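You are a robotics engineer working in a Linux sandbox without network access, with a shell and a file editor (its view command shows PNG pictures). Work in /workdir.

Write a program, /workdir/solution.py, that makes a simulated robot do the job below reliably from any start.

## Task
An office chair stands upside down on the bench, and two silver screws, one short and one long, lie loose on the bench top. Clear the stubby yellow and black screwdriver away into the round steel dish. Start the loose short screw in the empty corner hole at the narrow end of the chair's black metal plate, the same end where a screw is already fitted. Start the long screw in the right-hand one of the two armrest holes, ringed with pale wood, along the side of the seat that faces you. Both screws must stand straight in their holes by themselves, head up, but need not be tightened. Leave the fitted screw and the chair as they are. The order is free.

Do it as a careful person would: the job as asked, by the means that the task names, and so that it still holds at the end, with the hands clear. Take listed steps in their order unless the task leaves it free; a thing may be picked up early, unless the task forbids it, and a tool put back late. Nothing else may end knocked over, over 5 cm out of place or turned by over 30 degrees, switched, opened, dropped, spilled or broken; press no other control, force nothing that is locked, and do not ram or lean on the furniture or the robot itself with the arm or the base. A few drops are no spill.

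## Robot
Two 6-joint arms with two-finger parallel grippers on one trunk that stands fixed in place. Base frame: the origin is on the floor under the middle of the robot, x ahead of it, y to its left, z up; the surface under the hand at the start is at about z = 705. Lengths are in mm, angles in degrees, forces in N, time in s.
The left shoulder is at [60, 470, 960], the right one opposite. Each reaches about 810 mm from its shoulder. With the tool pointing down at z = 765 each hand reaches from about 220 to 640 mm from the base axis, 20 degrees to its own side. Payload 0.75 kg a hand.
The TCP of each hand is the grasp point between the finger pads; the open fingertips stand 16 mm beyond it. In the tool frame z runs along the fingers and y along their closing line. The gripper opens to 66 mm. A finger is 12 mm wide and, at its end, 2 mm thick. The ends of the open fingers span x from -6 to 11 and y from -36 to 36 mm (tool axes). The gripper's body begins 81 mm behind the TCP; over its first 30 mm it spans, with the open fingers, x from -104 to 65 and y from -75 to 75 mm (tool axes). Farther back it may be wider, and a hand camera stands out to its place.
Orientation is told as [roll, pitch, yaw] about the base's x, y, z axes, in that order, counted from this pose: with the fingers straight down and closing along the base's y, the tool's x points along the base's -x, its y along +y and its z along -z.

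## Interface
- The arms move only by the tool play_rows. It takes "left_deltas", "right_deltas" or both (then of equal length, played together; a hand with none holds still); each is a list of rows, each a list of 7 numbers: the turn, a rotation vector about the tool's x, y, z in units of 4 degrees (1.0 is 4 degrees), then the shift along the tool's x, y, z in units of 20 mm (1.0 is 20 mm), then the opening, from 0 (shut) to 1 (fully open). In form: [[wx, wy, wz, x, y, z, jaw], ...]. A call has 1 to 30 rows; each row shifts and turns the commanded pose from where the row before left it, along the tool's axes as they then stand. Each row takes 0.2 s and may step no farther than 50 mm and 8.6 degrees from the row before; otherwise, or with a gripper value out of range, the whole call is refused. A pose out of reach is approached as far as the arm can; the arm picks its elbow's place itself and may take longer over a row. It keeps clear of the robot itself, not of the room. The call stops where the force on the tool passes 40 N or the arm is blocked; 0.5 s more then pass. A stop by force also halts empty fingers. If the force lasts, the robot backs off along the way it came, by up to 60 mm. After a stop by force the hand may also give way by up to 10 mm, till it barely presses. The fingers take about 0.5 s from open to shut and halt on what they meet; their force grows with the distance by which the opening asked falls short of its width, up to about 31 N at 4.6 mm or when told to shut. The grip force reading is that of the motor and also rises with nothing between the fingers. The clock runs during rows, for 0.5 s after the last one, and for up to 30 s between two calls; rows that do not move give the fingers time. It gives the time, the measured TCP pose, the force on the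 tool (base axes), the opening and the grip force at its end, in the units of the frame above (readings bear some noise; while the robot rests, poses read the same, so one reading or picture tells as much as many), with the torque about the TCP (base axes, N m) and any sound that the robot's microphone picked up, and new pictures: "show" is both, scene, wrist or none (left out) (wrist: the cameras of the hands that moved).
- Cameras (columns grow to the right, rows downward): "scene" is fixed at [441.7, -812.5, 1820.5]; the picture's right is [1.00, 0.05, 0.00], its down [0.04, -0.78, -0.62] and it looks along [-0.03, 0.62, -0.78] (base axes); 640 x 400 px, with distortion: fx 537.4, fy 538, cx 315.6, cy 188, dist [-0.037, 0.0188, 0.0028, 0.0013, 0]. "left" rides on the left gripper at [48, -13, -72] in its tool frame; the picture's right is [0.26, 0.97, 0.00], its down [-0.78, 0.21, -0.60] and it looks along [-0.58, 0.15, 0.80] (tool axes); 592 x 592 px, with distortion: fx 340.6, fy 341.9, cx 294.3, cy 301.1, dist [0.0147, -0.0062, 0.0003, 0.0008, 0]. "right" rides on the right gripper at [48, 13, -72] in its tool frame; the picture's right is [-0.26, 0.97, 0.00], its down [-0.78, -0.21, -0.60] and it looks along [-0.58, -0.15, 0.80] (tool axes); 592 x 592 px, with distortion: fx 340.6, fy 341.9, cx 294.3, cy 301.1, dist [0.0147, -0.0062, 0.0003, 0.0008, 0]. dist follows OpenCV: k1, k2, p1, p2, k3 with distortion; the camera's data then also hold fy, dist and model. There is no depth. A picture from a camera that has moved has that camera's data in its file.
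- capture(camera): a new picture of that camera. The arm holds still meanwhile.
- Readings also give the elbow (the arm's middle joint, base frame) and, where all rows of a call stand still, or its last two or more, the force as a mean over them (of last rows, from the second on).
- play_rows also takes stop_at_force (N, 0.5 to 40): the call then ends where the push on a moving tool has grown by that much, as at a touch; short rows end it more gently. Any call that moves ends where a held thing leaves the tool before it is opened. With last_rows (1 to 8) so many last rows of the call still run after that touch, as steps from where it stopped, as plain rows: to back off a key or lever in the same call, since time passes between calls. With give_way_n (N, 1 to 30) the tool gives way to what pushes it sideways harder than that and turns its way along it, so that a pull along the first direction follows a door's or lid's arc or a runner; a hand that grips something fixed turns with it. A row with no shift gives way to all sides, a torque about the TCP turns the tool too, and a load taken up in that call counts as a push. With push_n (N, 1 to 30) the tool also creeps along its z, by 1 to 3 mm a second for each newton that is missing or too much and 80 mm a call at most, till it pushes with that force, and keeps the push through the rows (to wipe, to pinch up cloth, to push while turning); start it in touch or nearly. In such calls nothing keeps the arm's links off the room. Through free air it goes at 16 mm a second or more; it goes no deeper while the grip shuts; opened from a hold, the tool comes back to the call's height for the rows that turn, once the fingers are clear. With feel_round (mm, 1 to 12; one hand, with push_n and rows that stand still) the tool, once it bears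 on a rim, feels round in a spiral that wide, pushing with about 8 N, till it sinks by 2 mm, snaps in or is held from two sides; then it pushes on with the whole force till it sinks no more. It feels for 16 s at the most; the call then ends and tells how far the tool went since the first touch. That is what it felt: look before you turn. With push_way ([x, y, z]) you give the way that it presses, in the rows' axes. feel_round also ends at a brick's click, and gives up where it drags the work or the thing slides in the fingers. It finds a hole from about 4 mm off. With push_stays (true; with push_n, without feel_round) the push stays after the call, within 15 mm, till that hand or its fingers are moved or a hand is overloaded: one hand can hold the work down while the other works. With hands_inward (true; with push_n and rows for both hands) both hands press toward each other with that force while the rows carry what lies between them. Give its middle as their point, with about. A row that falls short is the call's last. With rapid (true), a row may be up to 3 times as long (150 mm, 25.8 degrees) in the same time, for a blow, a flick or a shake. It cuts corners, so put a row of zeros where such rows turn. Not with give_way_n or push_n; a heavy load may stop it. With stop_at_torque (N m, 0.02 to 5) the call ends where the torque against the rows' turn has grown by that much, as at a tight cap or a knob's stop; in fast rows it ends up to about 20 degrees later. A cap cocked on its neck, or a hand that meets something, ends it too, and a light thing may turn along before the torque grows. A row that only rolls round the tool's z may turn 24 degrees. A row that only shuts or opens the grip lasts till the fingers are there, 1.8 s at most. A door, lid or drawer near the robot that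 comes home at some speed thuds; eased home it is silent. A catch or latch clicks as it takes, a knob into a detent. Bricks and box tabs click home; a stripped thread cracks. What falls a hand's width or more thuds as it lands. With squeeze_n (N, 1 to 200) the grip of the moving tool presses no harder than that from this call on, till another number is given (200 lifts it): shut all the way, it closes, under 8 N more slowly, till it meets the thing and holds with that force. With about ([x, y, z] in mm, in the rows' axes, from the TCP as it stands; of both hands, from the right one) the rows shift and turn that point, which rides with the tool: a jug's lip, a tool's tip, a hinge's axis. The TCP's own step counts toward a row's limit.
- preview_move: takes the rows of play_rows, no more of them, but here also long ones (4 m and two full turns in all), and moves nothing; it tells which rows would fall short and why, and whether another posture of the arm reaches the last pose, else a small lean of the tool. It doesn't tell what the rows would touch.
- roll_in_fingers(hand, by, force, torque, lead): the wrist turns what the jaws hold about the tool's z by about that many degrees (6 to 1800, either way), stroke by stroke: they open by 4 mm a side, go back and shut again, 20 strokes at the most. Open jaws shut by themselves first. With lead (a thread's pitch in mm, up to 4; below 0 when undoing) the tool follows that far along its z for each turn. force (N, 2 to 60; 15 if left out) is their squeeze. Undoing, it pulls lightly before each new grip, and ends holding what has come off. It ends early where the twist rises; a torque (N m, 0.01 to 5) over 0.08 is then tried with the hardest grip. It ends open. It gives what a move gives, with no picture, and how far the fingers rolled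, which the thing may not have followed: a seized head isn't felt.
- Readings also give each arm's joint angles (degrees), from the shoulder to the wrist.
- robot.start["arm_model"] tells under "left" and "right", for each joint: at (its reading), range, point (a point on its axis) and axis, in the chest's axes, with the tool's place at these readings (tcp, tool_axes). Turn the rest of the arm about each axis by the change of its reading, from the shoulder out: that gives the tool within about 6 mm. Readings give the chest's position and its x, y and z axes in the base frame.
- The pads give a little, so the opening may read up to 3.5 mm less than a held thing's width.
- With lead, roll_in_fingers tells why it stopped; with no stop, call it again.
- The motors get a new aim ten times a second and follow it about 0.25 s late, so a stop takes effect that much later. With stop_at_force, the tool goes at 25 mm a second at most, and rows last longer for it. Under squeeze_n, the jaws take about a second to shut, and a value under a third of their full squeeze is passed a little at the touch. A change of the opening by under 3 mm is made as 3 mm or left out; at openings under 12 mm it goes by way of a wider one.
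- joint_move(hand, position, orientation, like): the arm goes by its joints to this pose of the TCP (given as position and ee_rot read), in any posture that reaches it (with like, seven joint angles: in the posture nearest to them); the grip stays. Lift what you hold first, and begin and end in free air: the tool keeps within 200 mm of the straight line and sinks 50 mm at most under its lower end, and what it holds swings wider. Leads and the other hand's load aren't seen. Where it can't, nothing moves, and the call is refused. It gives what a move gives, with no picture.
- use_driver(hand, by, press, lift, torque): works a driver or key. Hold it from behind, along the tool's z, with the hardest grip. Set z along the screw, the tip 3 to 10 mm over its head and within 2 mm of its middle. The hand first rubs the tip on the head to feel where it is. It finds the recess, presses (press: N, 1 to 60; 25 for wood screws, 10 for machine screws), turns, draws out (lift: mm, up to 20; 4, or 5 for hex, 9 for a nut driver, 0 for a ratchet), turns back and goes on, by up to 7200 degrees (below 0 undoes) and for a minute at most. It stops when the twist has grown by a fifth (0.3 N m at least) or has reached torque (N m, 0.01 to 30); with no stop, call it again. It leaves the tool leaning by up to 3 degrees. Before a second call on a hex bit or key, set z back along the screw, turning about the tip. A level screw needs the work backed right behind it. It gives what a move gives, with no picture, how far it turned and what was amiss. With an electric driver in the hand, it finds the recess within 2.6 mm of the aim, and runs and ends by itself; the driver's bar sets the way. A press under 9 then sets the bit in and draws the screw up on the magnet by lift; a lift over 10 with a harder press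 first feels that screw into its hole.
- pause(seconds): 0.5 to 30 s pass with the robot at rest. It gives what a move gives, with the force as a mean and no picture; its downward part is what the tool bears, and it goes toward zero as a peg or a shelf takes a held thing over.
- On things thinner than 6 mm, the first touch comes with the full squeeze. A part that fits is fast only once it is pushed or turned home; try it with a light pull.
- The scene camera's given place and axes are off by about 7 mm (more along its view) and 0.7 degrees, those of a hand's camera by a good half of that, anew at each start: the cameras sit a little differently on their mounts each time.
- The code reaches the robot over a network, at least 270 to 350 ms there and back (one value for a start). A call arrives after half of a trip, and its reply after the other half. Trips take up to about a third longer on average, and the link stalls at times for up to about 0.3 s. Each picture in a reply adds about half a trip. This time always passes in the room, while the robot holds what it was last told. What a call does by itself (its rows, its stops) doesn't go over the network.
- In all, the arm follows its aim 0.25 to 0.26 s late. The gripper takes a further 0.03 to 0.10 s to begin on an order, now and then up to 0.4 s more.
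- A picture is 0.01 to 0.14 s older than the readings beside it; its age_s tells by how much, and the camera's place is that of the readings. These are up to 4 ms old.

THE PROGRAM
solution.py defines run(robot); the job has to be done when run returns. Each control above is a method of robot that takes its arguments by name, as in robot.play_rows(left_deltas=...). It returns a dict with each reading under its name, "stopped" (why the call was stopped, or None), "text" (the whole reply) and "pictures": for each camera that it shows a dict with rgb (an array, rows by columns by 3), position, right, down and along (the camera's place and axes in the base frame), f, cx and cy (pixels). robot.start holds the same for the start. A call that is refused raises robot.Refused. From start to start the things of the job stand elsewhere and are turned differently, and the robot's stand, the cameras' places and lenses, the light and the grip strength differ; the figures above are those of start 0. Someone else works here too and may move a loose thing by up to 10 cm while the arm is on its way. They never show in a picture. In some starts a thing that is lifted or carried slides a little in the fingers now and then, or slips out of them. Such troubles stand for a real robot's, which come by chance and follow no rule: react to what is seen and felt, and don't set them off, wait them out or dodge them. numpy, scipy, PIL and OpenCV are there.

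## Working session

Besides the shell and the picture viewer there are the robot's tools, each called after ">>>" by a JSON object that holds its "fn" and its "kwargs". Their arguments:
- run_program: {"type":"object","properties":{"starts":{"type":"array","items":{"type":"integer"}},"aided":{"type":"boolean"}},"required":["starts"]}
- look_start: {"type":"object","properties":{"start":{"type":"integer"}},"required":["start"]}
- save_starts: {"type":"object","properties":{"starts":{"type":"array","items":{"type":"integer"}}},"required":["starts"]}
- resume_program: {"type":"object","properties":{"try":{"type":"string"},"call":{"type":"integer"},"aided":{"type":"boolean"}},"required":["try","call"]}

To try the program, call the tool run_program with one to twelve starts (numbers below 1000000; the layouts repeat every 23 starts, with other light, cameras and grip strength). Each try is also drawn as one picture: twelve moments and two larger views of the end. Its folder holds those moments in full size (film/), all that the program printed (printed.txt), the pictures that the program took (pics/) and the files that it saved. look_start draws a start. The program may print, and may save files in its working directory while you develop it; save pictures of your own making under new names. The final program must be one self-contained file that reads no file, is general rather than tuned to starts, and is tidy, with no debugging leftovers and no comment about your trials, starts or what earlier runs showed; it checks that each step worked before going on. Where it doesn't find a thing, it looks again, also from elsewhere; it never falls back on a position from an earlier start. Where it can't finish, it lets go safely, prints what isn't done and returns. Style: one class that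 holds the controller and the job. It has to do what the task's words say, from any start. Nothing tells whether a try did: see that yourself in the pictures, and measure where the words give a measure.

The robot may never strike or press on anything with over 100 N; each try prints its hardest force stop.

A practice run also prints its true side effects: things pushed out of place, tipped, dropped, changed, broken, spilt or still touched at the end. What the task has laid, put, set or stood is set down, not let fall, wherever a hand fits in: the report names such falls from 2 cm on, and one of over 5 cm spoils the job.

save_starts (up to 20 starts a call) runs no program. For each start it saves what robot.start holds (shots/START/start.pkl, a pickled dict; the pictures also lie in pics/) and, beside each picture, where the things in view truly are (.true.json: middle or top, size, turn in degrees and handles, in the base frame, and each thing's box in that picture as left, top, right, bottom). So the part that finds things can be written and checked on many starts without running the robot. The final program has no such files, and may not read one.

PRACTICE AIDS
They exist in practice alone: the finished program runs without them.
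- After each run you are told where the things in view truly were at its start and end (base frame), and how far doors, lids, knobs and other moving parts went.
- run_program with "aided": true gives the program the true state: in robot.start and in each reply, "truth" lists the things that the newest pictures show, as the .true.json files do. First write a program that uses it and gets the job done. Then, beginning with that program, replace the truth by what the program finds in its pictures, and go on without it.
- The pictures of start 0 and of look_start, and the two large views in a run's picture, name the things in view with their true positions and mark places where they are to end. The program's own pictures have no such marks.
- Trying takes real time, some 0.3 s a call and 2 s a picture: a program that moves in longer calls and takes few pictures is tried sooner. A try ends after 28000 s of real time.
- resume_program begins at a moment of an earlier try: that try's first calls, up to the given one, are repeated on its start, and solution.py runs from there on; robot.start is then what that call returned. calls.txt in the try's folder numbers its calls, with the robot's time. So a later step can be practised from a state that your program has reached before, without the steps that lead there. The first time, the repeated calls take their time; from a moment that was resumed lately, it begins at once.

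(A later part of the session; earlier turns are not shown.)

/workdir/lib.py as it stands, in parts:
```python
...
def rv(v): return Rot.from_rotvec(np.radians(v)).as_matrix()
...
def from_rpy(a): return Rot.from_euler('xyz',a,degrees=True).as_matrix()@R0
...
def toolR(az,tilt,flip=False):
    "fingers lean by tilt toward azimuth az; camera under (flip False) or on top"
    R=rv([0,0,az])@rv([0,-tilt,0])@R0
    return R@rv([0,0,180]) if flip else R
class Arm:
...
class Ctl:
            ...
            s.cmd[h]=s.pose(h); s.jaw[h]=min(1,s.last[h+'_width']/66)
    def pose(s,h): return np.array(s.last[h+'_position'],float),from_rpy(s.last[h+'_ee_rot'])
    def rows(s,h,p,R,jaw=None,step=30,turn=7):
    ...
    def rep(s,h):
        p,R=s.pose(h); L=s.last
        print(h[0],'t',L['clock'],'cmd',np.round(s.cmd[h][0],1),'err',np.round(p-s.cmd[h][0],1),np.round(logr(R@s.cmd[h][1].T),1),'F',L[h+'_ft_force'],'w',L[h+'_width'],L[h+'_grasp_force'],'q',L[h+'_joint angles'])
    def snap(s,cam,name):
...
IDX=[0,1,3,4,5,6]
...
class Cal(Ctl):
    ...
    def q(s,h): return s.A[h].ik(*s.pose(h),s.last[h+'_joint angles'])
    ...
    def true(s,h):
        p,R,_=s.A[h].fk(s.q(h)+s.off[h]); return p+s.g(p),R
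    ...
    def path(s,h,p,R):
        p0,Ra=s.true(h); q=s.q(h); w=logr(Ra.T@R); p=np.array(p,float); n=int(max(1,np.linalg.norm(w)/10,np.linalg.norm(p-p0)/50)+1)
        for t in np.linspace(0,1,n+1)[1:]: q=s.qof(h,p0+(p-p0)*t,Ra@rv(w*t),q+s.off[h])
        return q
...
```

View /workdir/start0/pics/000_scene.png

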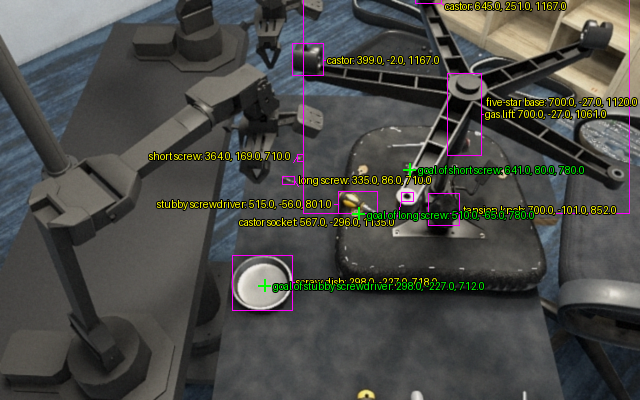

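```bash
cd /workdir; ls runs; ls runs/009_start23 runs/006_start23 dev; cat runs/009_start23/printed.txt | cut -c1-220 | head -60; tail -c 1500 runs/012_start23/printed.txt
```

```text
003_start0
004_start0
005_start0
005_start23
005_start46
006_start23
007_start23
008_start23
009_start23
010_start23
011_start23
012_start23
dev:
lag.py
map.pkl
sfm1.pkl
sfm1.py
sfm2.pkl
sfm2.py
sfm3.py
sfm4.pkl
sfm4.py
sfm5.py
sfm6.py

runs/006_start23:
b1.pkl
b1.png
b2.pkl
b2.png
b3.pkl
b3.png
b4.pkl
b4.png
b5.pkl
b5.png
b6.pkl
b6.png
b7.pkl
b7.png
b8.pkl
b8.png
calls.txt
cmd.pkl
film
film.png
pics
printed.txt
s3.pkl
s3.png
s8.pkl
s8.png
solution.py

runs/009_start23:
c808.pkl
c808.png
c810.pkl
c810.png
c812.pkl
c812.png
c814.pkl
c814.png
c815.5.pkl
c815.5.png
c817.pkl
c817.png
c818.5.pkl
c818.5.png
c820.pkl
c820.png
c821.5.pkl
c821.5.png
c823.pkl
c823.png
c825.pkl
c825.png
calls.txt
d1.pkl
d1.png
d2.pkl
d2.png
d3.pkl
d3.png
film
film.png
pics
printed.txt
solution.py
l 43.8 it 0 at [633.3  84.8 823.9] err [-0.7  1.8 -4.1] [0.5 0.3 0. ] F [-1.4, 1.9, -8.2] w 11.3 q [33 55 60 -1 21 -1]
l 44.9 it 0 at [634.7  83.2 825.8] err [0.7 0.2 0.8] [ 0.2 -0.2 -0.1] F [-11.4, 10.0, 5.2] w 11.3 q [33 55 60  0 21 -1]
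    c825 [('short', [641.0, 81.0, 807.0], 4, 130.0)]
l 46.4 it 0 at [634.8  82.6 824.1] err [ 0.8 -0.4  1.1] [-0.1 -0.4  0. ] F [2.6, -1.8, 4.4] w 11.3 q [34 55 60  0 20 -1]
    c823 [('short', [641.0, 80.0, 805.0], 4, 130.0)]
l 47.8 it 0 at [634.   82.5 822.1] err [ 0.  -0.5  0.6] [-0.1 -0.2 -0.1] F [-14.3, 10.9, 3.7] w 11.3 q [34 55 60  0 20 -1]
    c821.5 [('short', [639.0, 80.0, 802.0], 4, 129.0)]
l 49.3 it 0 at [633.4  82.8 820.4] err [-0.6 -0.2  0.4] [0.2 0.4 0. ] F [-19.5, 13.7, 4.6] w 11.3 q [34 55 60  0 21 -1]
    c820 [('short', [639.0, 80.0, 801.0], 4, 130.0)]
l 50.8 it 0 at [634.5  82.4 818.3] err [ 0.5 -0.6 -0.2] [-0.2 -0.1 -0.1] F [3.3, -2.3, 5.5] w 11.3 q [34 56 60  0 20 -2]
    c818.5 [('short', [641.0, 80.0, 799.0], 4, 130.0)]
l 52.2 it 0 at [634.8  82.7 817.7] err [ 0.8 -0.3  0.7] [-0.1 -0.   0. ] F [1.4, -1.8, 4.4] w 11.3 q [33 56 59  0 20 -2]
    c817 [('short', [641.0, 80.0, 798.0], 4, 130.0)]
l 53.7 it 0 at [634.6  82.8 816.9] err [ 0.6 -0.2  1.4] [-0.2 -0.1  0.1] F [-5.0, 3.7, 6.9] w 11.3 q [33 56 60  0 20 -1]
    c815.5 [('short', [641.0, 80.0, 798.0], 4, 130.0)]
l 55.1 it 0 at [634.3  82.6 814. ] err [ 0.3 -0.4  0. ] [-0.2 -0.1  0.2] F [2.4, 0.6, 4.8] w 11.3 q [34 56 60 -1 20 -1]
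    c814 [('short', [640.0, 80.0, 794.0], 4, 130.0)]
l 56.6 it 0 at [634.   82.5 812.2] err [ 0.  -0.5  0.2] [-0.1 -0.3  0. ] F [5.0, -4.1, 4.8] w 11.3 q [34 56 60  0 19 -1]
    c812 [('short', [640.0, 80.0, 793.0], 4, 130.0)]
l 58.0 it 0 at [634.5  82.3 812. ] err [ 0.5 -0.7  2. ] [-0.  0. -0.] F [-21.1, 13.6, 6.4] w 11.3 q [34 56 59  0 20 -1]
    c810 [('short', [640.0, 80.0, 793.0], 4, 129.0)]
l 59.5 it 0 at [635.1  81.9 811.8] err [ 1.1 -1.1  3.8] [-0.2 -0.2 -0. ] F [-0.4, -1.5, 6.8] w 11.3 q [34 57 59  0 19 -1]
    c808 [('short', [641.0, 80.0, 793.0], 5, 129.0)]
grip 23.3 0.1 None
    d1 [('short', [641.0, 80.0, 793.0], 5, 129.0)]
    d2 [('short', [641.0, 80.0, 793.0], 5, 129.0)]
l 65.5 it 0 at [622.7  92.6 825.2] err [ 2.9  0.5 -3.3] [ 0.3 -0.1  0.2] F [19.6, -13.2, -7.1] w 23.3 q [33 52 66 -1 17 -1]
    d3 [('short', [641.0, 80.0, 793.0], 5, 129.0)]
 10, 11, 12, 13 (row 8: the arm is stretched; short by 28.0 mm and 3.0 degrees; no clear posture reaches the last pose from here)', 'left hand would fall short': 'row 8, 9, 10, 11, 12, 13 (row 8: the arm is stretched; short by 28.0 mm and 3.0 degrees; no clear posture reaches the last pose from here)'}
l t 23.6 cmd [400. 200. 880.] err [ -4.3   1.7 -15.8] [ 1.6  1.8 -0.3] F [12.2, -9.5, -3.7] w 65.9 0.1 q [38.1, 18.6, 0.0, 104.3, 1.5, 49.6, -8.1]
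   >> []
l t 24.6 cmd [400. 200. 880.] err [ -4.    1.7 -15.6] [ 1.5  1.8 -0.3] F [8.5, -7.7, -2.9] w 65.9 0.1 q [38.1, 18.6, 0.0, 104.4, 1.5, 49.5, -8.2]
l t 25.6 cmd [400. 200. 880.] err [ -4.    1.8 -15.5] [ 1.5  1.8 -0.3] F [8.3, -7.2, -2.8] w 65.9 0.0 q [38.1, 18.5, 0.0, 104.4, 1.5, 49.5, -8.2]
l t 26.5 cmd [400. 200. 910.] err [ -5.8   2.9 -20. ] [ 1.6  2.  -0.3] F [-0.8, -0.2, -8.0] w 65.9 0.0 q [38.1, 15.9, 0.0, 102.8, 1.5, 54.1, -8.2]
l t 27.5 cmd [400. 200. 880.] err [-2.2  0.3  0.5] [ 0.3  0.3 -0.3] F [1.1, -1.1, 6.7] w 65.9 0.0 q [38.0, 16.4, 0.0, 104.4, 1.5, 49.8, -8.2]
l t 29.9 cmd [590. 130. 880.] err [-33.4  12.7 -18.8] [ 0.1  0.7 -1.8] F [3.9, -3.2, 0.1] w 65.9 0.0 q [33.3, 67.0, 0.0, 15.6, 0.3, 98.0, -3.5]
   >> ['left hand out of reach, approached as far as the arm can: row 7 (row 7: joint 2 at its end (1 is at the shoulder); short by 30.0 mm and 2.0 degrees)']
l t 31.8 cmd [500. 180. 880.] err [-30.4  16.  -26.4] [ 0.5  1.2 -1.4] F [17.2, -11.5, -3.3] w 65.9 0.0 q [33.7, 35.2, 0.0, 77.8, 0.3, 68.3, -2.9]
   >> []
```

```bash
cd /workdir; python3 -c "
import json
d=json.load(open('shots/23/pics/000_scene.true.json')) if __import__('os').path.exists('shots/23/pics/000_scene.true.json') else None
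print(json.dumps(d)[:5000])
"; ls shots/23 shots/23/pics
```

```text
{"time_s": 0.0, "things": [{"name": "stubby screwdriver", "centre": [515.0, -56.0, 801.0], "size": [31.0, 31.0, 98.0], "yaw": -17.0, "tilt": 90, "foot_top_z": [785.0, 816.0], "box": [383, 191, 430, 223]}, {"name": "screw dish", "centre": [298.0, -227.0, 718.0], "size": [138.0, 138.0, 26.0], "yaw": 56.0, "tilt": 0, "foot_top_z": [705.0, 731.0], "box": [243, 257, 317, 324]}, {"name": "short screw", "centre": [364.0, 169.0, 710.0], "size": [13.0, 13.0, 26.0], "yaw": 0.0, "tilt": 81, "foot_top_z": [700.0, 720.0], "box": [338, 149, 347, 157]}, {"name": "near left plate hole", "top": [641.0, 80.0, 780.0], "size": [7.0, 7.0], "yaw": -102.0}, {"name": "long screw", "centre": [335.0, 86.0, 710.0], "size": [13.0, 13.0, 34.0], "yaw": -90.0, "tilt": 84, "foot_top_z": [700.0, 720.0], "box": [318, 170, 332, 180]}, {"name": "near right armrest hole", "top": [510.0, -65.0, 780.0], "size": [7.0, 7.0], "yaw": -102.0}, {"name": "castor", "centre": [399.0, -2.0, 1167.0], "size": [54.0, 46.0, 81.0], "yaw": -102.0, "tilt": 0, "foot_top_z": [1126.0, 1207.0], "box": [347, -19, 388, 26]}, {"name": "castor socket", "centre": [567.0, -296.0, 1135.0], "moves": "turns", "axis": [0.0, 0.0, 1.0], "pivot": [567.0, -296.0, 1146.0], "now": 0.0, "shut_open": [0.0, 360.0], "box": [491, 181, 510, 196]}, {"name": "gas lift", "centre": [700.0, -27.0, 1061.0], "moves": "slides", "axis": [0.0, 0.0, 1.0], "now": -0.0, "shut_open": [-100.0, 0.0], "box": [542, 41, 602, 157]}, {"name": "five-star base", "centre": [700.0, -27.0, 1120.0], "moves": "turns", "axis": [0.0, 0.0, 1.0], "pivot": [700.0, -27.0, 1086.0], "now": -0.0, "shut_open": [0.0, 360.0], "box": [357, -25, 659, 215]}, {"name": "tilt housing", "centre": [700.0, -34.0, 840.0], "moves":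 "turns", "axis": [-1.0, 0.0, 0.0], "pivot": [700.0, -40.0, 806.0], "now": -0.0, "shut_open": [0.0, 12.0], "box": [487, 165, 537, 251]}, {"name": "red screwdriver", "centre": [694.0, 143.0, 800.0], "size": [30.0, 30.0, 215.0], "yaw": 174.0, "tilt": 90, "foot_top_z": [785.0, 815.0], "box": [445, 144, 546, 158]}, {"name": "tilt mechanism", "centre": [700.0, -21.0, 803.0], "size": [227.0, 216.0, 35.0], "yaw": -90.0, "tilt": 0, "foot_top_z": [785.0, 820.0], "box": [447, 166, 570, 271]}, {"name": "tension knob", "centre": [700.0, -101.0, 852.0], "handles": [[700.0, -104.0, 864.0]], "moves": "turns", "axis": [0.0, 0.23, -0.97], "pivot": [700.0, -91.0, 807.0], "now": 360.0, "shut_open": [0.0, 1440.0], "box": [496, 206, 539, 246]}]}
shots/23:
pics
start.pkl

shots/23/pics:
000_left.json
000_left.png
000_left.true.json
000_right.json
000_right.png
000_right.true.json
000_scene.json
000_scene.png
000_scene.true.json
```

```bash
cd /workdir; tail -32 runs/009_start23/calls.txt | cut -c1-160; cat runs/009_start23/solution.py; cat runs/010_start23/solution.py; cut -c1-200 runs/010_start23/printed.txt | head -40
```

```text
35 41.9 s play_rows
36 42.2 s capture
37 42.7 s capture
38 43.8 s play_rows
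39 44.9 s play_rows
40 45.2 s capture
41 46.4 s play_rows
42 46.7 s capture
43 47.8 s play_rows
44 48.1 s capture
45 49.3 s play_rows
46 49.6 s capture
47 50.8 s play_rows
48 51.1 s capture
49 52.2 s play_rows
50 52.5 s capture
51 53.7 s play_rows
52 54.0 s capture
53 55.1 s play_rows
54 55.4 s capture
55 56.6 s play_rows
56 56.9 s capture
57 58.0 s play_rows
58 58.3 s capture
59 59.5 s play_rows
60 59.8 s capture
61 61.6 s play_rows
62 61.9 s capture
63 63.8 s pause
64 64.1 s capture
65 65.5 s play_rows
66 65.8 s capture
import sys,os
sys.path.insert(0,'/workdir')
from lib import *
np.set_printoptions(suppress=True,linewidth=200)
def run(robot):
    c=Cal(robot,{'left':[0.54,-0.39,0.45,-0.03,-2.72,1.47],'right':[-0.7,0.03,0.07,0.5,0.16,0.43]},[-4.26,1.78,1.11,-0.15,0.01,0.42,0.39]); h='left'
    c.cmd=pickle.load(open('/workdir/runs/006_start23/cmd.pkl','rb')); c.jaw[h]=0
    p,R=c.true(h)
    c.to(h,[634,83,828],R)
    for z in (825,823,821.5,820,818.5,817,815.5,814,812,810,808):
        c.to(h,[634,83,z],R); c.tell(h,f'c{z}','short screw')
        if c.true(h)[0][2]-z>5: break
    if c.true(h)[0][2]>819: return
    c.grip(h,.35); c.tell(h,'d1','short screw')
    c.last=robot.pause(seconds=1); c.tell(h,'d2','short screw')
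    p,R=c.true(h)
    c.to(h,p-R[:,2]*25,R); c.tell(h,'d3','short screw')
import sys,os
sys.path.insert(0,'/workdir')
from lib import *
np.set_printoptions(suppress=True,linewidth=200)
def run(robot):
    c=Cal(robot,{'left':[0.54,-0.39,0.45,-0.03,-2.72,1.47],'right':[-0.7,0.03,0.07,0.5,0.16,0.43]},[-4.26,1.78,1.11,-0.15,0.01,0.42,0.39]); h='left'
    c.cmd=pickle.load(open('/workdir/runs/006_start23/cmd.pkl','rb')); c.jaw[h]=0
    p,R=c.true(h)
    c.to(h,[634,83,828],R)
    for z in (825,823,821.5,820,818.5,817,815.5,814,812,810):
        c.to(h,[634,83,z],R)
    c.tell(h,f'c','short screw')
    if c.true(h)[0][2]>815: return
    p,R=c.true(h); g=np.array([-1,0,11.5]); o=p+R@g; print(o)
    o[:2]=[641.3,78.2]
    def turn(a,b,dz=0):
        out=sys.stdout; sys.stdout=open(os.devnull,'w')
        for k,t in enumerate(np.linspace(a,b,int(abs(a-b)/8)+1)[1:]):
            if t==b: sys.stdout=out
            Rt=rv([0,0,t])@R; c.to(h,o-Rt@g+[0,0,dz],Rt)
        sys.stdout=out
    turn(0,-24,-2); c.tell(h,'e0','short screw')
    for k in range(9):
        c.grip(h,.35); turn(-24,24,0); c.grip(h,0,squeeze_n=12); c.tell(h,f'f{k}','short screw')
        turn(24,-24,-2); c.tell(h,f'e{k+1}','short screw')
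    c.grip(h,.35); c.tell(h,'d1','short screw')
l 43.8 it 0 at [633.3  84.8 823.9] err [-0.7  1.8 -4.1] [0.5 0.3 0. ] F [-1.4, 1.9, -8.2] w 11.3 q [33 55 60 -1 21 -1]
l 44.8 it 0 at [633.6  82.7 825.6] err [-0.4 -0.3  0.6] [ 0.1  0.2 -0.4] F [-14.8, 10.8, 5.6] w 11.3 q [33 55 60  1 21 -3]
l 45.8 it 0 at [634.5  83.2 822.4] err [ 0.5  0.2 -0.6] [ 0.2 -0.1 -0.2] F [-5.8, 4.9, 3.2] w 11.3 q [33 55 60  0 21 -2]
l 46.8 it 0 at [634.4  83.2 822. ] err [0.4 0.2 0.5] [ 0.2 -0.1 -0.2] F [-8.7, 6.1, 3.1] w 11.3 q [33 55 60  0 21 -2]
l 47.8 it 0 at [633.9  83.3 819.3] err [-0.1  0.3 -0.7] [ 0.2  0.1 -0.2] F [-2.6, 2.6, 4.7] w 11.3 q [33 56 60  0 21 -2]
l 48.8 it 0 at [633.5  83.5 817.2] err [-0.5  0.5 -1.3] [ 0.3  0.2 -0.2] F [-12.8, 8.9, 5.2] w 11.3 q [33 56 60  0 21 -2]
l 49.8 it 0 at [633.8  83.3 817.1] err [-0.2  0.3  0.1] [ 0.2  0.  -0.2] F [-11.4, 7.3, 6.6] w 11.3 q [34 56 60  0 20 -2]
l 50.8 it 0 at [634.5  82.5 816.7] err [ 0.5 -0.5  1.2] [ 0.  -0.1  0. ] F [-16.4, 10.9, 5.3] w 11.3 q [34 56 60 -1 20 -1]
l 51.8 it 0 at [634.1  82.4 813.7] err [ 0.1 -0.6 -0.3] [ 0.1 -0.1 -0.2] F [-2.0, 0.1, 4.7] w 11.3 q [34 56 60  0 20 -2]
l 52.8 it 0 at [633.9  82.6 812.4] err [-0.1 -0.4  0.4] [ 0.  -0.2 -0.1] F [3.9, -3.4, 4.9] w 11.3 q [34 56 60  0 20 -1]
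l 53.7 it 0 at [635.   81.9 811.8] err [ 1.  -1.1  1.8] [-0.1 -0.   0.1] F [-13.8, 7.6, 5.3] w 11.3 q [34 57 59  0 20 -1]
    c [('short', [641.0, 79.0, 793.0], 5, 129.0)]
[642.515951    76.79604515 804.71750459]
l 58.0 it 0 at [636.7  83.3 812.2] err [ 0.2 -2.6  2.4] [-0.2 -0.3  0.1] F [-20.0, 8.1, 6.2] w 11.3 q [ 27  60  51  44  35 -62]
    e0 [('short', [640.0, 79.0, 793.0], 5, 105.0)]
grip 23.3 0.0 None
l 67.7 it 0 at [632.1  81.1 810.7] err [-0.2  1.4 -1.1] [-0.   0.4 -0. ] F [-16.0, 16.8, 5.6] w 23.3 q [ 40  60  52 -43  36  58]
grip 4.2 13.6 None
    f0 [('short', [644.0, 79.0, 794.0], 16, 124.0)]
l 79.4 it 0 at [635.9  83.9 809.8] err [-0.6 -2.1  0. ] [-0.2  0.3  0.1] F [-21.9, 11.9, 12.2] w 0.0 q [ 27  61  51  43  36 -61]
    e1 [('short', [644.0, 75.0, 793.0], 31, 123.0)]
grip 17.4 0.0 stopped in row 1 (left hand): the force on the tool passed its limit at 54 N (the readings are from after the stop); the commanded pose is now the measured one
l 88.1 it 0 at [626.6  72.5 819.8] err [-5.7 -7.3  8. ] [-0.2  0.2 -1. ] F [-17.4, 16.6, 4.7] w 23.3 q [ 41  59  52 -42  36  57]
grip 0.0 0.2 None
    f1 [('short', [644.0, 74.0, 793.0], 37, 122.0)]
l 98.0 it 0 at [629.3  78.1 816.6] err [-7.2 -7.8  6.8] [-0.4  0.2 -0.9] F [-20.9, 9.1, 4.8] w 0.0 q [ 28  59  53  44  36 -62]
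    e2 [('short', [644.0, 74.0, 793.0], 37, 123.0)]
grip 23.1 0.0 None
l 107.1 it 0 at [626.7  72.6 820.2] err [-5.6 -7.1  8.4] [-0.3  0.3 -1. ] F [-16.5, 15.8, 5.2] w 23.1 q [ 40  59  52 -42  36  57]
grip 0.0 4.8 None
    f2 [('short', [644.0, 74.0, 793.0], 37, 121.0)]
l 116.7 it 0 at [629.8  78.6 816.7] err [-6.7 -7.3  6.9] [-0.3  0.3 -1. ] F [-21.5, 9.7, 5.4] w 0.0 q [ 28  60  52  44  36 -62]
    e3 [('short', [644.0, 74.0, 793.0], 37, 121.0)]
grip 22.3 0.1 None
l 126.3 it 0 at [626.3  72.9 819.4] err [-6.  -6.8  7.6] [-0.4  0.3 -1.1] F [-16.9, 16.6, 4.2] w 23.1 q [ 40  59  53 -42  35  57]
grip 0.0 5.8 None
    f3 [('short', [644.0, 74.0, 793.0], 39, 121.0)]
l 136.4 it 0 at [629.   78.9 817.2] err [-7.5 -7.1  7.4] [-0.3  0.2 -1. ] F [-21.4, 9.9, 6.2] w 0.0 q [ 28  59  53  44  36 -62]
    e4 [('short', [644.0, 74.0, 793.0], 39, 121.0)]
grip 23.1 0.1 None
```

```bash
cd /workdir; cat > solution.py <<'EOF'
import sys,os
sys.path.insert(0,'/workdir')
from lib import *
np.set_printoptions(suppress=True,linewidth=200)
def run(robot):
    c=Ctl(robot); log=[]; rng=np.random.default_rng(1)
    def go(h,p,R,tag,**kw):
        c.go(h,p,R,quiet=True,**kw)
        if 'out of reach' in c.last['text'] or c.last['stopped']: print(tag,h,p,c.last['text'][-300:])
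        log.append(dict(h=h,tag=tag,cmd=c.cmd[h],rep={k:v for k,v in c.last.items() if k not in('pictures','text','truth')}))
    for h,s in (('left',1),('right',-1)):
        go(h,[330,s*250,900],toolR(-s*35,0),'init')
        for d,az,z,tilt in ((380,-35,850,0),(480,-15,860,10),(560,-15,860,15),(640,-15,860,35),(690,-15,870,47),(450,-20,780,20)):
            a=np.radians(s*az); p=np.array([60+d*np.cos(a),s*470+d*np.sin(a),z]); R=toolR(s*az,tilt)
            go(h,p,R,'far')
            for k in range(3): go(h,p,R,'same')
            for k in range(6): go(h,p+[0,0,-1.5*(k+1)],R,'down')
            for k in range(6): go(h,p+[0,0,-9+5*(k+1)],R,'up')
            for k in range(14):
                go(h,p+rng.normal(size=3)*[6,6,10],R@rv(rng.normal(size=3)*1.5),'rand')
            go(h,p+[0,0,25],R,'rand'); go(h,p,R,'slow',step=2)
        go(h,[330,s*250,900],toolR(-s*35,0),'init')
    pickle.dump((log,{k:v for k,v in robot.start.items() if k!='pictures'}),open('dyn.pkl','wb'))
EOF
```

```text
(no output)
```

>>> {"fn": "run_program", "kwargs": {"starts": [23]}}

```text
start 23: the program ran to its end; ended at 430 s after 388 calls; force stops 0; side effects: none; picture: runs/013_start23/film.png
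truly, at the start (base frame, mm): stubby screwdriver middle [515.0, -56.0, 801.0], turned -17.0 degrees; screw dish middle [298.0, -227.0, 718.0], turned 56.0 degrees; short screw middle [364.0, 169.0, 710.0], turned 0.0 degrees; near left plate hole top [641.0, 80.0, 780.0], turned -102.0 degrees; long screw middle [335.0, 86.0, 710.0], turned -90.0 degrees; near right armrest hole top [510.0, -65.0, 780.0], turned -102.0 degrees; castor middle [399.0, -2.0, 1167.0], turned -102.0 degrees; castor socket middle [567.0, -296.0, 1135.0], turned to 0.0 degrees (shut 0.0, open 360.0); gas lift middle [700.0, -27.0, 1061.0], slid to -0.0 (shut -100.0, open 0.0); five-star base middle [700.0, -27.0, 1120.0], turned to -0.0 degrees (shut 0.0, open 360.0); tilt housing middle [700.0, -34.0, 840.0], turned to -0.0 degrees (shut 0.0, open 12.0); red screwdriver middle [694.0, 143.0, 800.0], turned 174.0 degrees; tilt mechanism middle [700.0, -21.0, 803.0], turned -90.0 degrees; tension knob middle [700.0, -101.0, 852.0], turned to 360.0 degrees (shut 0.0, open 1440.0)
truly, at the end (base frame, mm): stubby screwdriver middle [515.0, -56.0, 801.0], turned -17.0 degrees; screw dish middle [298.0, -227.0, 718.0], turned 56.0 degrees; short screw middle [364.0, 169.0, 710.0], turned 0.0 degrees; near left plate hole top [641.0, 80.0, 780.0], turned -102.0 degrees; long screw middle [335.0, 86.0, 710.0], turned -90.0 degrees; near right armrest hole top [510.0, -65.0, 780.0], turned -102.0 degrees; castor socket middle [567.0, -296.0, 1135.0], turned to 0.0 degrees (shut 0.0, open 360.0); castor middle [399.0, -2.0, 1167.0], turned -102.0 degrees; tension knob middle [700.0, -101.0, 852.0], turned to 360.0 degrees (shut 0.0, open 1440.0); tilt housing middle [700.0, -34.0, 840.0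], turned to -0.0 degrees (shut 0.0, open 12.0); red screwdriver middle [694.0, 143.0, 800.0], turned 174.0 degrees; tilt mechanism middle [700.0, -21.0, 803.0], turned -90.0 degrees; lint roller middle [635.0, -571.0, 731.0], turned -86.0 degrees
truly, parts that move: castor socket turns from 0 (shut) to 360 (open) degrees: 0 at the start, 0 to 0 on the way, 0 at the end; gas lift slides from -100 (shut) to 0 (open) mm: -0 at the start, -0 to -0 on the way, -0 at the end; five-star base turns from 0 (shut) to 360 (open) degrees: -0 at the start, -0 to -0 on the way, -0 at the end; tilt housing turns from 0 (shut) to 12 (open) degrees: -0 at the start, -0 to -0 on the way, -0 at the end; tension knob turns from 0 (shut) to 1440 (open) degrees: 360 at the start, 360 to 360 on the way, 360 at the end; height lever turns from 0 (shut) to 12 (open) degrees: -0 at the start, -0 to -0 on the way, -0 at the end; sticky roll turns from 0 (shut) to 360 (open) degrees: 0 at the start, 0 to 0 on the way, 0 at the end
```

```bash
cd /workdir; cat > dev/dyn.py <<'EOF'
import sys; sys.path.insert(0,'/workdir')
from lib import *
import matplotlib; matplotlib.use('Agg'); import matplotlib.pyplot as plt
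np.set_printoptions(suppress=True,linewidth=200,precision=2)
log,st=pickle.load(open('runs/013_start23/dyn.pkl','rb'))
fig,ax=plt.subplots(6,3,figsize=(18,13),gridspec_kw=dict(width_ratios=[4,1,1]))
for h in ('left',):
    A=Arm(st,h); E=[];T=[];Q=[];tags=[]
    for l in log:
        if l['h']!=h: continue
        r=l['rep']; q0=np.array(r[h+'_joint angles']); q=A.ik(np.array(r[h+'_position']),from_rpy(r[h+'_ee_rot']),q0); qc=A.ik(*l['cmd'],q)
        p,R,J=A.jac(q); J=J.copy(); J[:3]*=180/np.pi/1000
        tau=J.T@np.r_[r[h+'_ft_force'],r[h+'_torque']]
        E.append((q-qc)[IDX]);T.append(tau);Q.append(q[IDX]);tags.append(l['tag'])
    E=np.array(E);T=np.array(T);Q=np.array(Q); dQ=np.vstack([Q[:1]*0,np.diff(Q,axis=0)])
    col={'init':'k','far':'k','same':'gray','down':'b','up':'r','rand':'g','slow':'m'}
    C=[col[t] for t in tags]
    for j in range(6):
        ax[j,0].plot(E[:,j],'k-',lw=.3); ax[j,0].scatter(range(len(E)),E[:,j],c=C,s=12); ax[j,0].grid()
        ax[j,1].scatter(E[:,j],T[:,j],c=C,s=8); ax[j,2].scatter(np.clip(dQ[:,j],-3,3),E[:,j],c=C,s=8);ax[j,2].grid()
        k=np.polyfit(E[:,j],T[:,j],1); print(j,k,np.std(T[:,j]-np.polyval(k,E[:,j])))
plt.tight_layout(); plt.savefig('m.png',dpi=85)
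EOF
python3 dev/dyn.py
```

```text
Traceback (most recent call last):
  File "/workdir/dev/dyn.py", line 3, in <module>
    import matplotlib; matplotlib.use('Agg'); import matplotlib.pyplot as plt
    ^^^^^^^^^^^^^^^^^
ModuleNotFoundError: No module named 'matplotlib'
```

View /workdir/m.png

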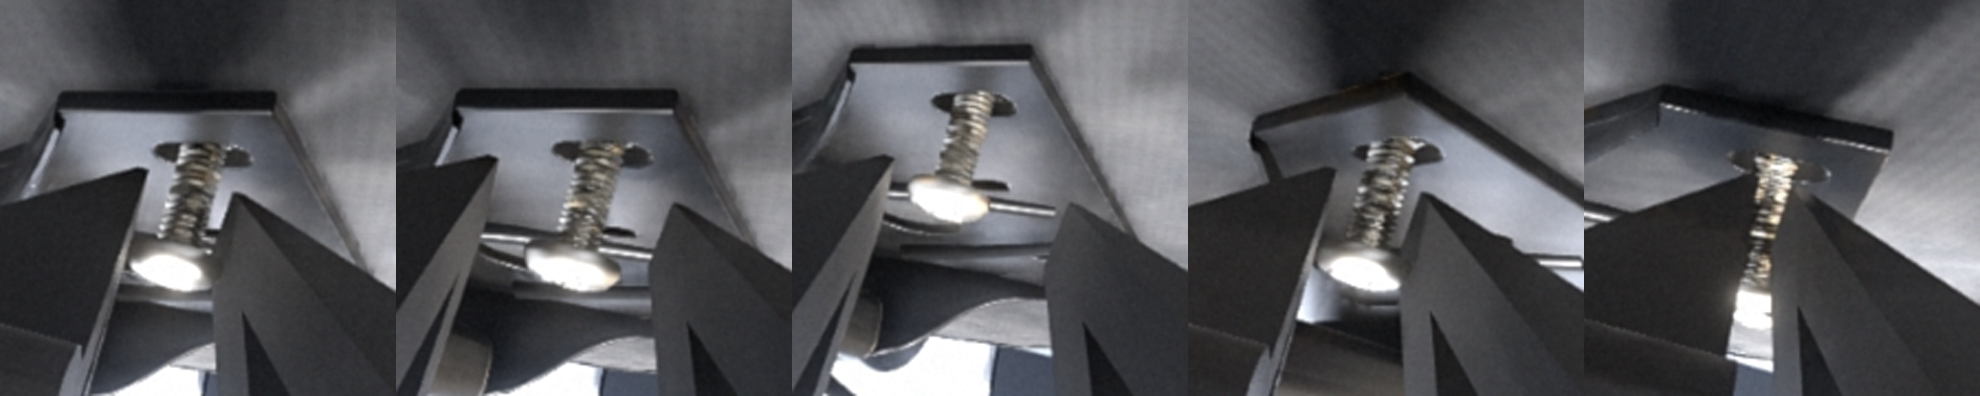

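```bash
cd /workdir; cat > plot.py <<'EOF'
import numpy as np,cv2
def sc(x,y,c=None,w=600,h=180,title='',line=False):
    x=np.asarray(x,float);y=np.asarray(y,float); im=np.full((h,w,3),255,np.uint8)
    x0,x1,y0,y1=x.min(),x.max()+1e-9,y.min(),y.max()+1e-9
    X=(35+(x-x0)/(x1-x0)*(w-45)).astype(int);Y=(h-15-(y-y0)/(y1-y0)*(h-30)).astype(int)
    if y0<0<y1: yy=int(h-15+y0/(y1-y0)*(h-30)); cv2.line(im,(35,yy),(w,yy),(200,200,200))
    if x0<0<x1: xx=int(35-x0/(x1-x0)*(w-45)); cv2.line(im,(xx,0),(xx,h),(200,200,200))
    if line: cv2.polylines(im,[np.c_[X,Y].astype(np.int32)],False,(180,180,180))
    for i in range(len(x)): cv2.circle(im,(int(X[i]),int(Y[i])),2,(0,0,0) if c is None else c[i],-1)
    for t,p in ((f'{y1:.2f}',(0,18)),(f'{y0:.2f}',(0,h-15)),(f'{x0:.1f}',(30,h-3)),(f'{x1:.1f}',(w-40,h-3)),(title,(w//2,10))): cv2.putText(im,t,p,0,.35,(0,0,0))
    cv2.rectangle(im,(0,0),(w-1,h-1),(0,0,0)); return im
EOF
cat > dev/dyn.py <<'EOF'
import sys; sys.path.insert(0,'/workdir')
from lib import *
from plot import sc
np.set_printoptions(suppress=True,linewidth=200,precision=3)
log,st=pickle.load(open('runs/013_start23/dyn.pkl','rb'))
for h in ('right','left'):
    A=Arm(st,h); E=[];T=[];Q=[];tags=[]
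    for l in log:
        if l['h']!=h: continue
        r=l['rep']; q0=np.array(r[h+'_joint angles']); q=A.ik(np.array(r[h+'_position']),from_rpy(r[h+'_ee_rot']),q0); qc=A.ik(*l['cmd'],q)
        p,R,J=A.jac(q); J=J.copy(); J[:3]*=180/np.pi/1000
        tau=J.T@np.r_[r[h+'_ft_force'],r[h+'_torque']]
        E.append((q-qc)[IDX]);T.append(tau);Q.append(q[IDX]);tags.append(l['tag'])
    E=np.array(E);T=np.array(T);Q=np.array(Q); dQ=np.vstack([Q[:1]*0,np.diff(Q,axis=0)])
    col={'init':(0,0,0),'far':(0,0,0),'same':(128,128,128),'down':(255,0,0),'up':(0,0,255),'rand':(0,160,0),'slow':(255,0,255)}
    C=[col[t] for t in tags]; rows=[]
    for j in range(6):
        rows.append(np.hstack([sc(range(len(E)),E[:,j],C,1000,line=True),sc(E[:,j],T[:,j],C,280,title='tau/e'),sc(np.clip(dQ[:,j],-3,3),E[:,j],C,280,title='e/dq')]))
        k=np.polyfit(E[:,j],T[:,j],1); print(j,k,np.std(T[:,j]-np.polyval(k,E[:,j])))
    cv2.imwrite('m.png',np.vstack(rows))
EOF
python3 dev/dyn.py
```

```text
0 [0.884 0.011] 0.4018338760161389
1 [1.165 0.083] 1.8929561395690766
2 [5.776 1.729] 2.152967340568961
3 [ 0.013 -0.024] 0.0976412569139149
4 [-0.636  0.695] 2.0450415693357087
5 [-0.013 -0.021] 0.055741865192613364
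0 [ 1.359 -0.022] 0.4347261835521106
1 [1.162 0.288] 1.6276127924165036
2 [5.005 0.476] 1.8987986237915735
3 [-0.022  0.027] 0.10282367829190538
4 [-0.978  0.609] 1.7931893209257086
5 [-0.043 -0.013] 0.056608295201627745
```

View /workdir/m.png

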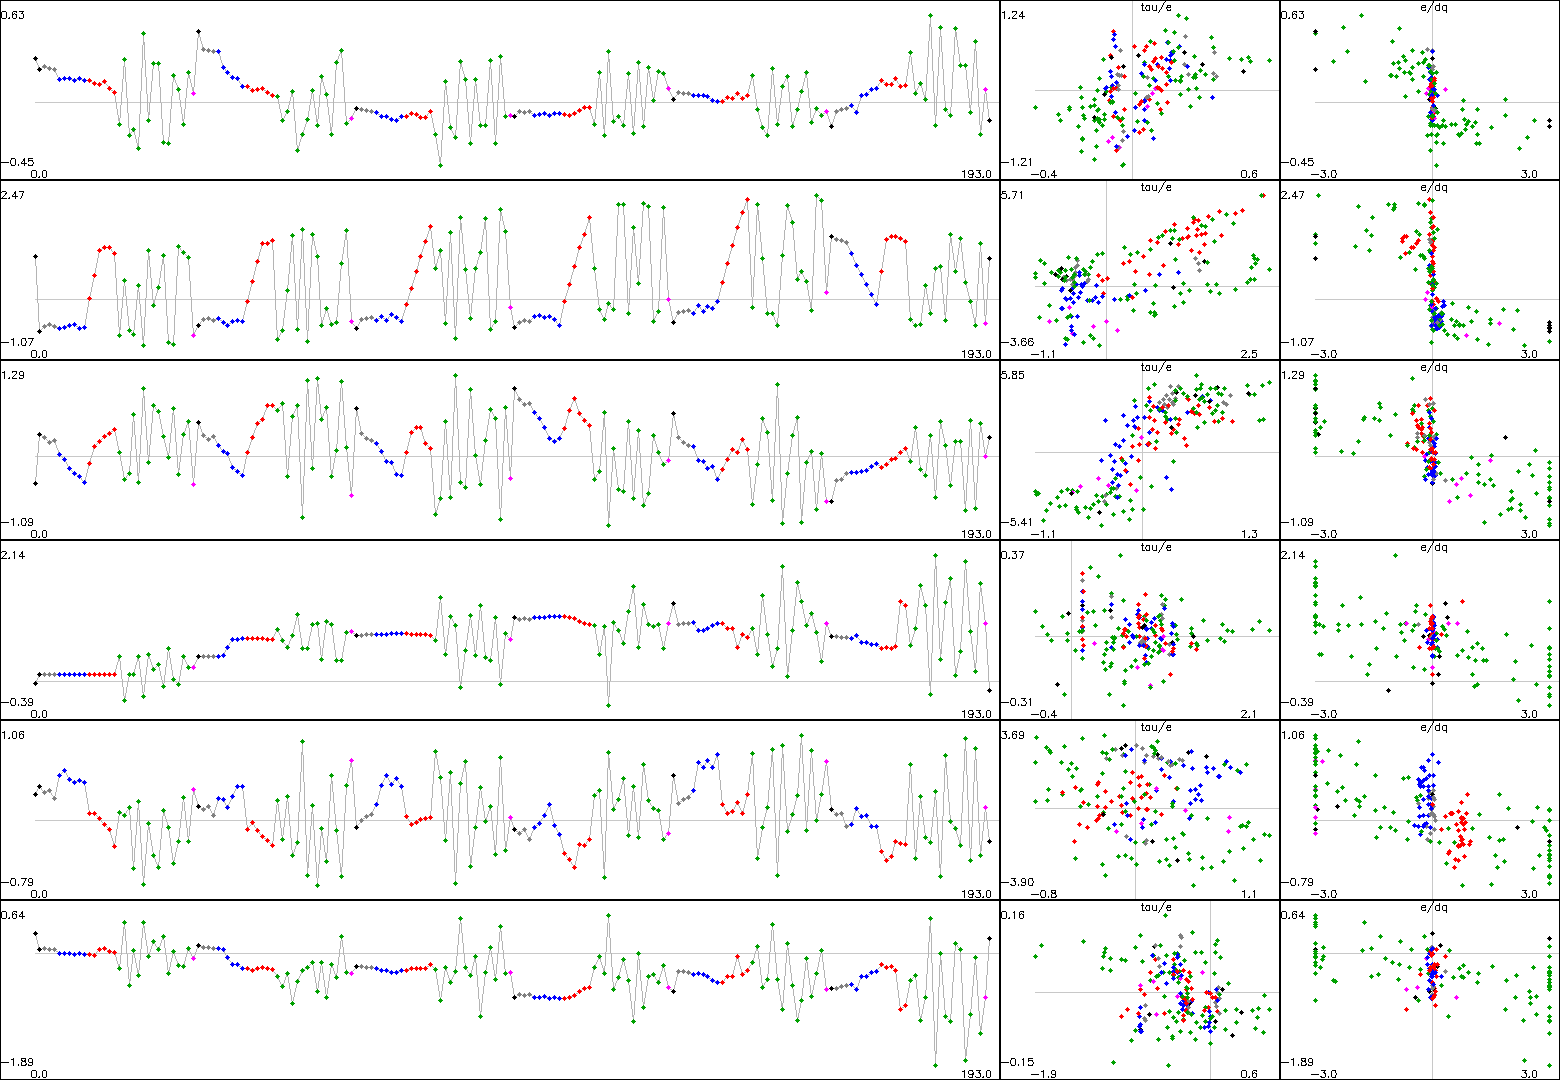

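```bash
cd /workdir; sed -i 's/c.go(h,p,R,quiet=True,\*\*kw)/c.go(h,p,R,quiet=True,hold=4,**kw)/' solution.py; sed -i "s#013_start23#014_start23#" dev/dyn.py
```

```text
(no output)
```

>>> {"fn": "run_program", "kwargs": {"starts": [23]}}

```text
start 23: the program ran to its end; ended at 738 s after 388 calls; force stops 0; side effects: none; picture: runs/014_start23/film.png
truly, at the start (base frame, mm): stubby screwdriver middle [515.0, -56.0, 801.0], turned -17.0 degrees; screw dish middle [298.0, -227.0, 718.0], turned 56.0 degrees; short screw middle [364.0, 169.0, 710.0], turned 0.0 degrees; near left plate hole top [641.0, 80.0, 780.0], turned -102.0 degrees; long screw middle [335.0, 86.0, 710.0], turned -90.0 degrees; near right armrest hole top [510.0, -65.0, 780.0], turned -102.0 degrees; castor middle [399.0, -2.0, 1167.0], turned -102.0 degrees; castor socket middle [567.0, -296.0, 1135.0], turned to 0.0 degrees (shut 0.0, open 360.0); gas lift middle [700.0, -27.0, 1061.0], slid to -0.0 (shut -100.0, open 0.0); five-star base middle [700.0, -27.0, 1120.0], turned to -0.0 degrees (shut 0.0, open 360.0); tilt housing middle [700.0, -34.0, 840.0], turned to -0.0 degrees (shut 0.0, open 12.0); red screwdriver middle [694.0, 143.0, 800.0], turned 174.0 degrees; tilt mechanism middle [700.0, -21.0, 803.0], turned -90.0 degrees; tension knob middle [700.0, -101.0, 852.0], turned to 360.0 degrees (shut 0.0, open 1440.0)
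truly, at the end (base frame, mm): stubby screwdriver middle [515.0, -56.0, 801.0], turned -17.0 degrees; screw dish middle [298.0, -227.0, 718.0], turned 56.0 degrees; short screw middle [364.0, 169.0, 710.0], turned 0.0 degrees; near left plate hole top [641.0, 80.0, 780.0], turned -102.0 degrees; long screw middle [335.0, 86.0, 710.0], turned -90.0 degrees; near right armrest hole top [510.0, -65.0, 780.0], turned -102.0 degrees; castor socket middle [567.0, -296.0, 1135.0], turned to 0.0 degrees (shut 0.0, open 360.0); castor middle [399.0, -2.0, 1167.0], turned -102.0 degrees; tension knob middle [700.0, -101.0, 852.0], turned to 360.0 degrees (shut 0.0, open 1440.0); tilt housing middle [700.0, -34.0, 840.0], turned to -0.0 degrees (shut 0.0, open 12.0); red screwdriver middle [694.0, 143.0, 800.0], turned 174.0 degrees; tilt mechanism middle [700.0, -21.0, 803.0], turned -90.0 degrees; lint roller middle [635.0, -571.0, 731.0], turned -86.0 degrees
truly, parts that move: castor socket turns from 0 (shut) to 360 (open) degrees: 0 at the start, 0 to 0 on the way, 0 at the end; gas lift slides from -100 (shut) to 0 (open) mm: -0 at the start, -0 to -0 on the way, -0 at the end; five-star base turns from 0 (shut) to 360 (open) degrees: -0 at the start, -0 to -0 on the way, -0 at the end; tilt housing turns from 0 (shut) to 12 (open) degrees: -0 at the start, -0 to -0 on the way, -0 at the end; tension knob turns from 0 (shut) to 1440 (open) degrees: 360 at the start, 360 to 360 on the way, 360 at the end; height lever turns from 0 (shut) to 12 (open) degrees: -0 at the start, -0 to -0 on the way, -0 at the end; sticky roll turns from 0 (shut) to 360 (open) degrees: 0 at the start, 0 to 0 on the way, 0 at the end
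```

```bash
cd /workdir; python3 dev/dyn.py >/dev/null
```

```text
(no output)
```

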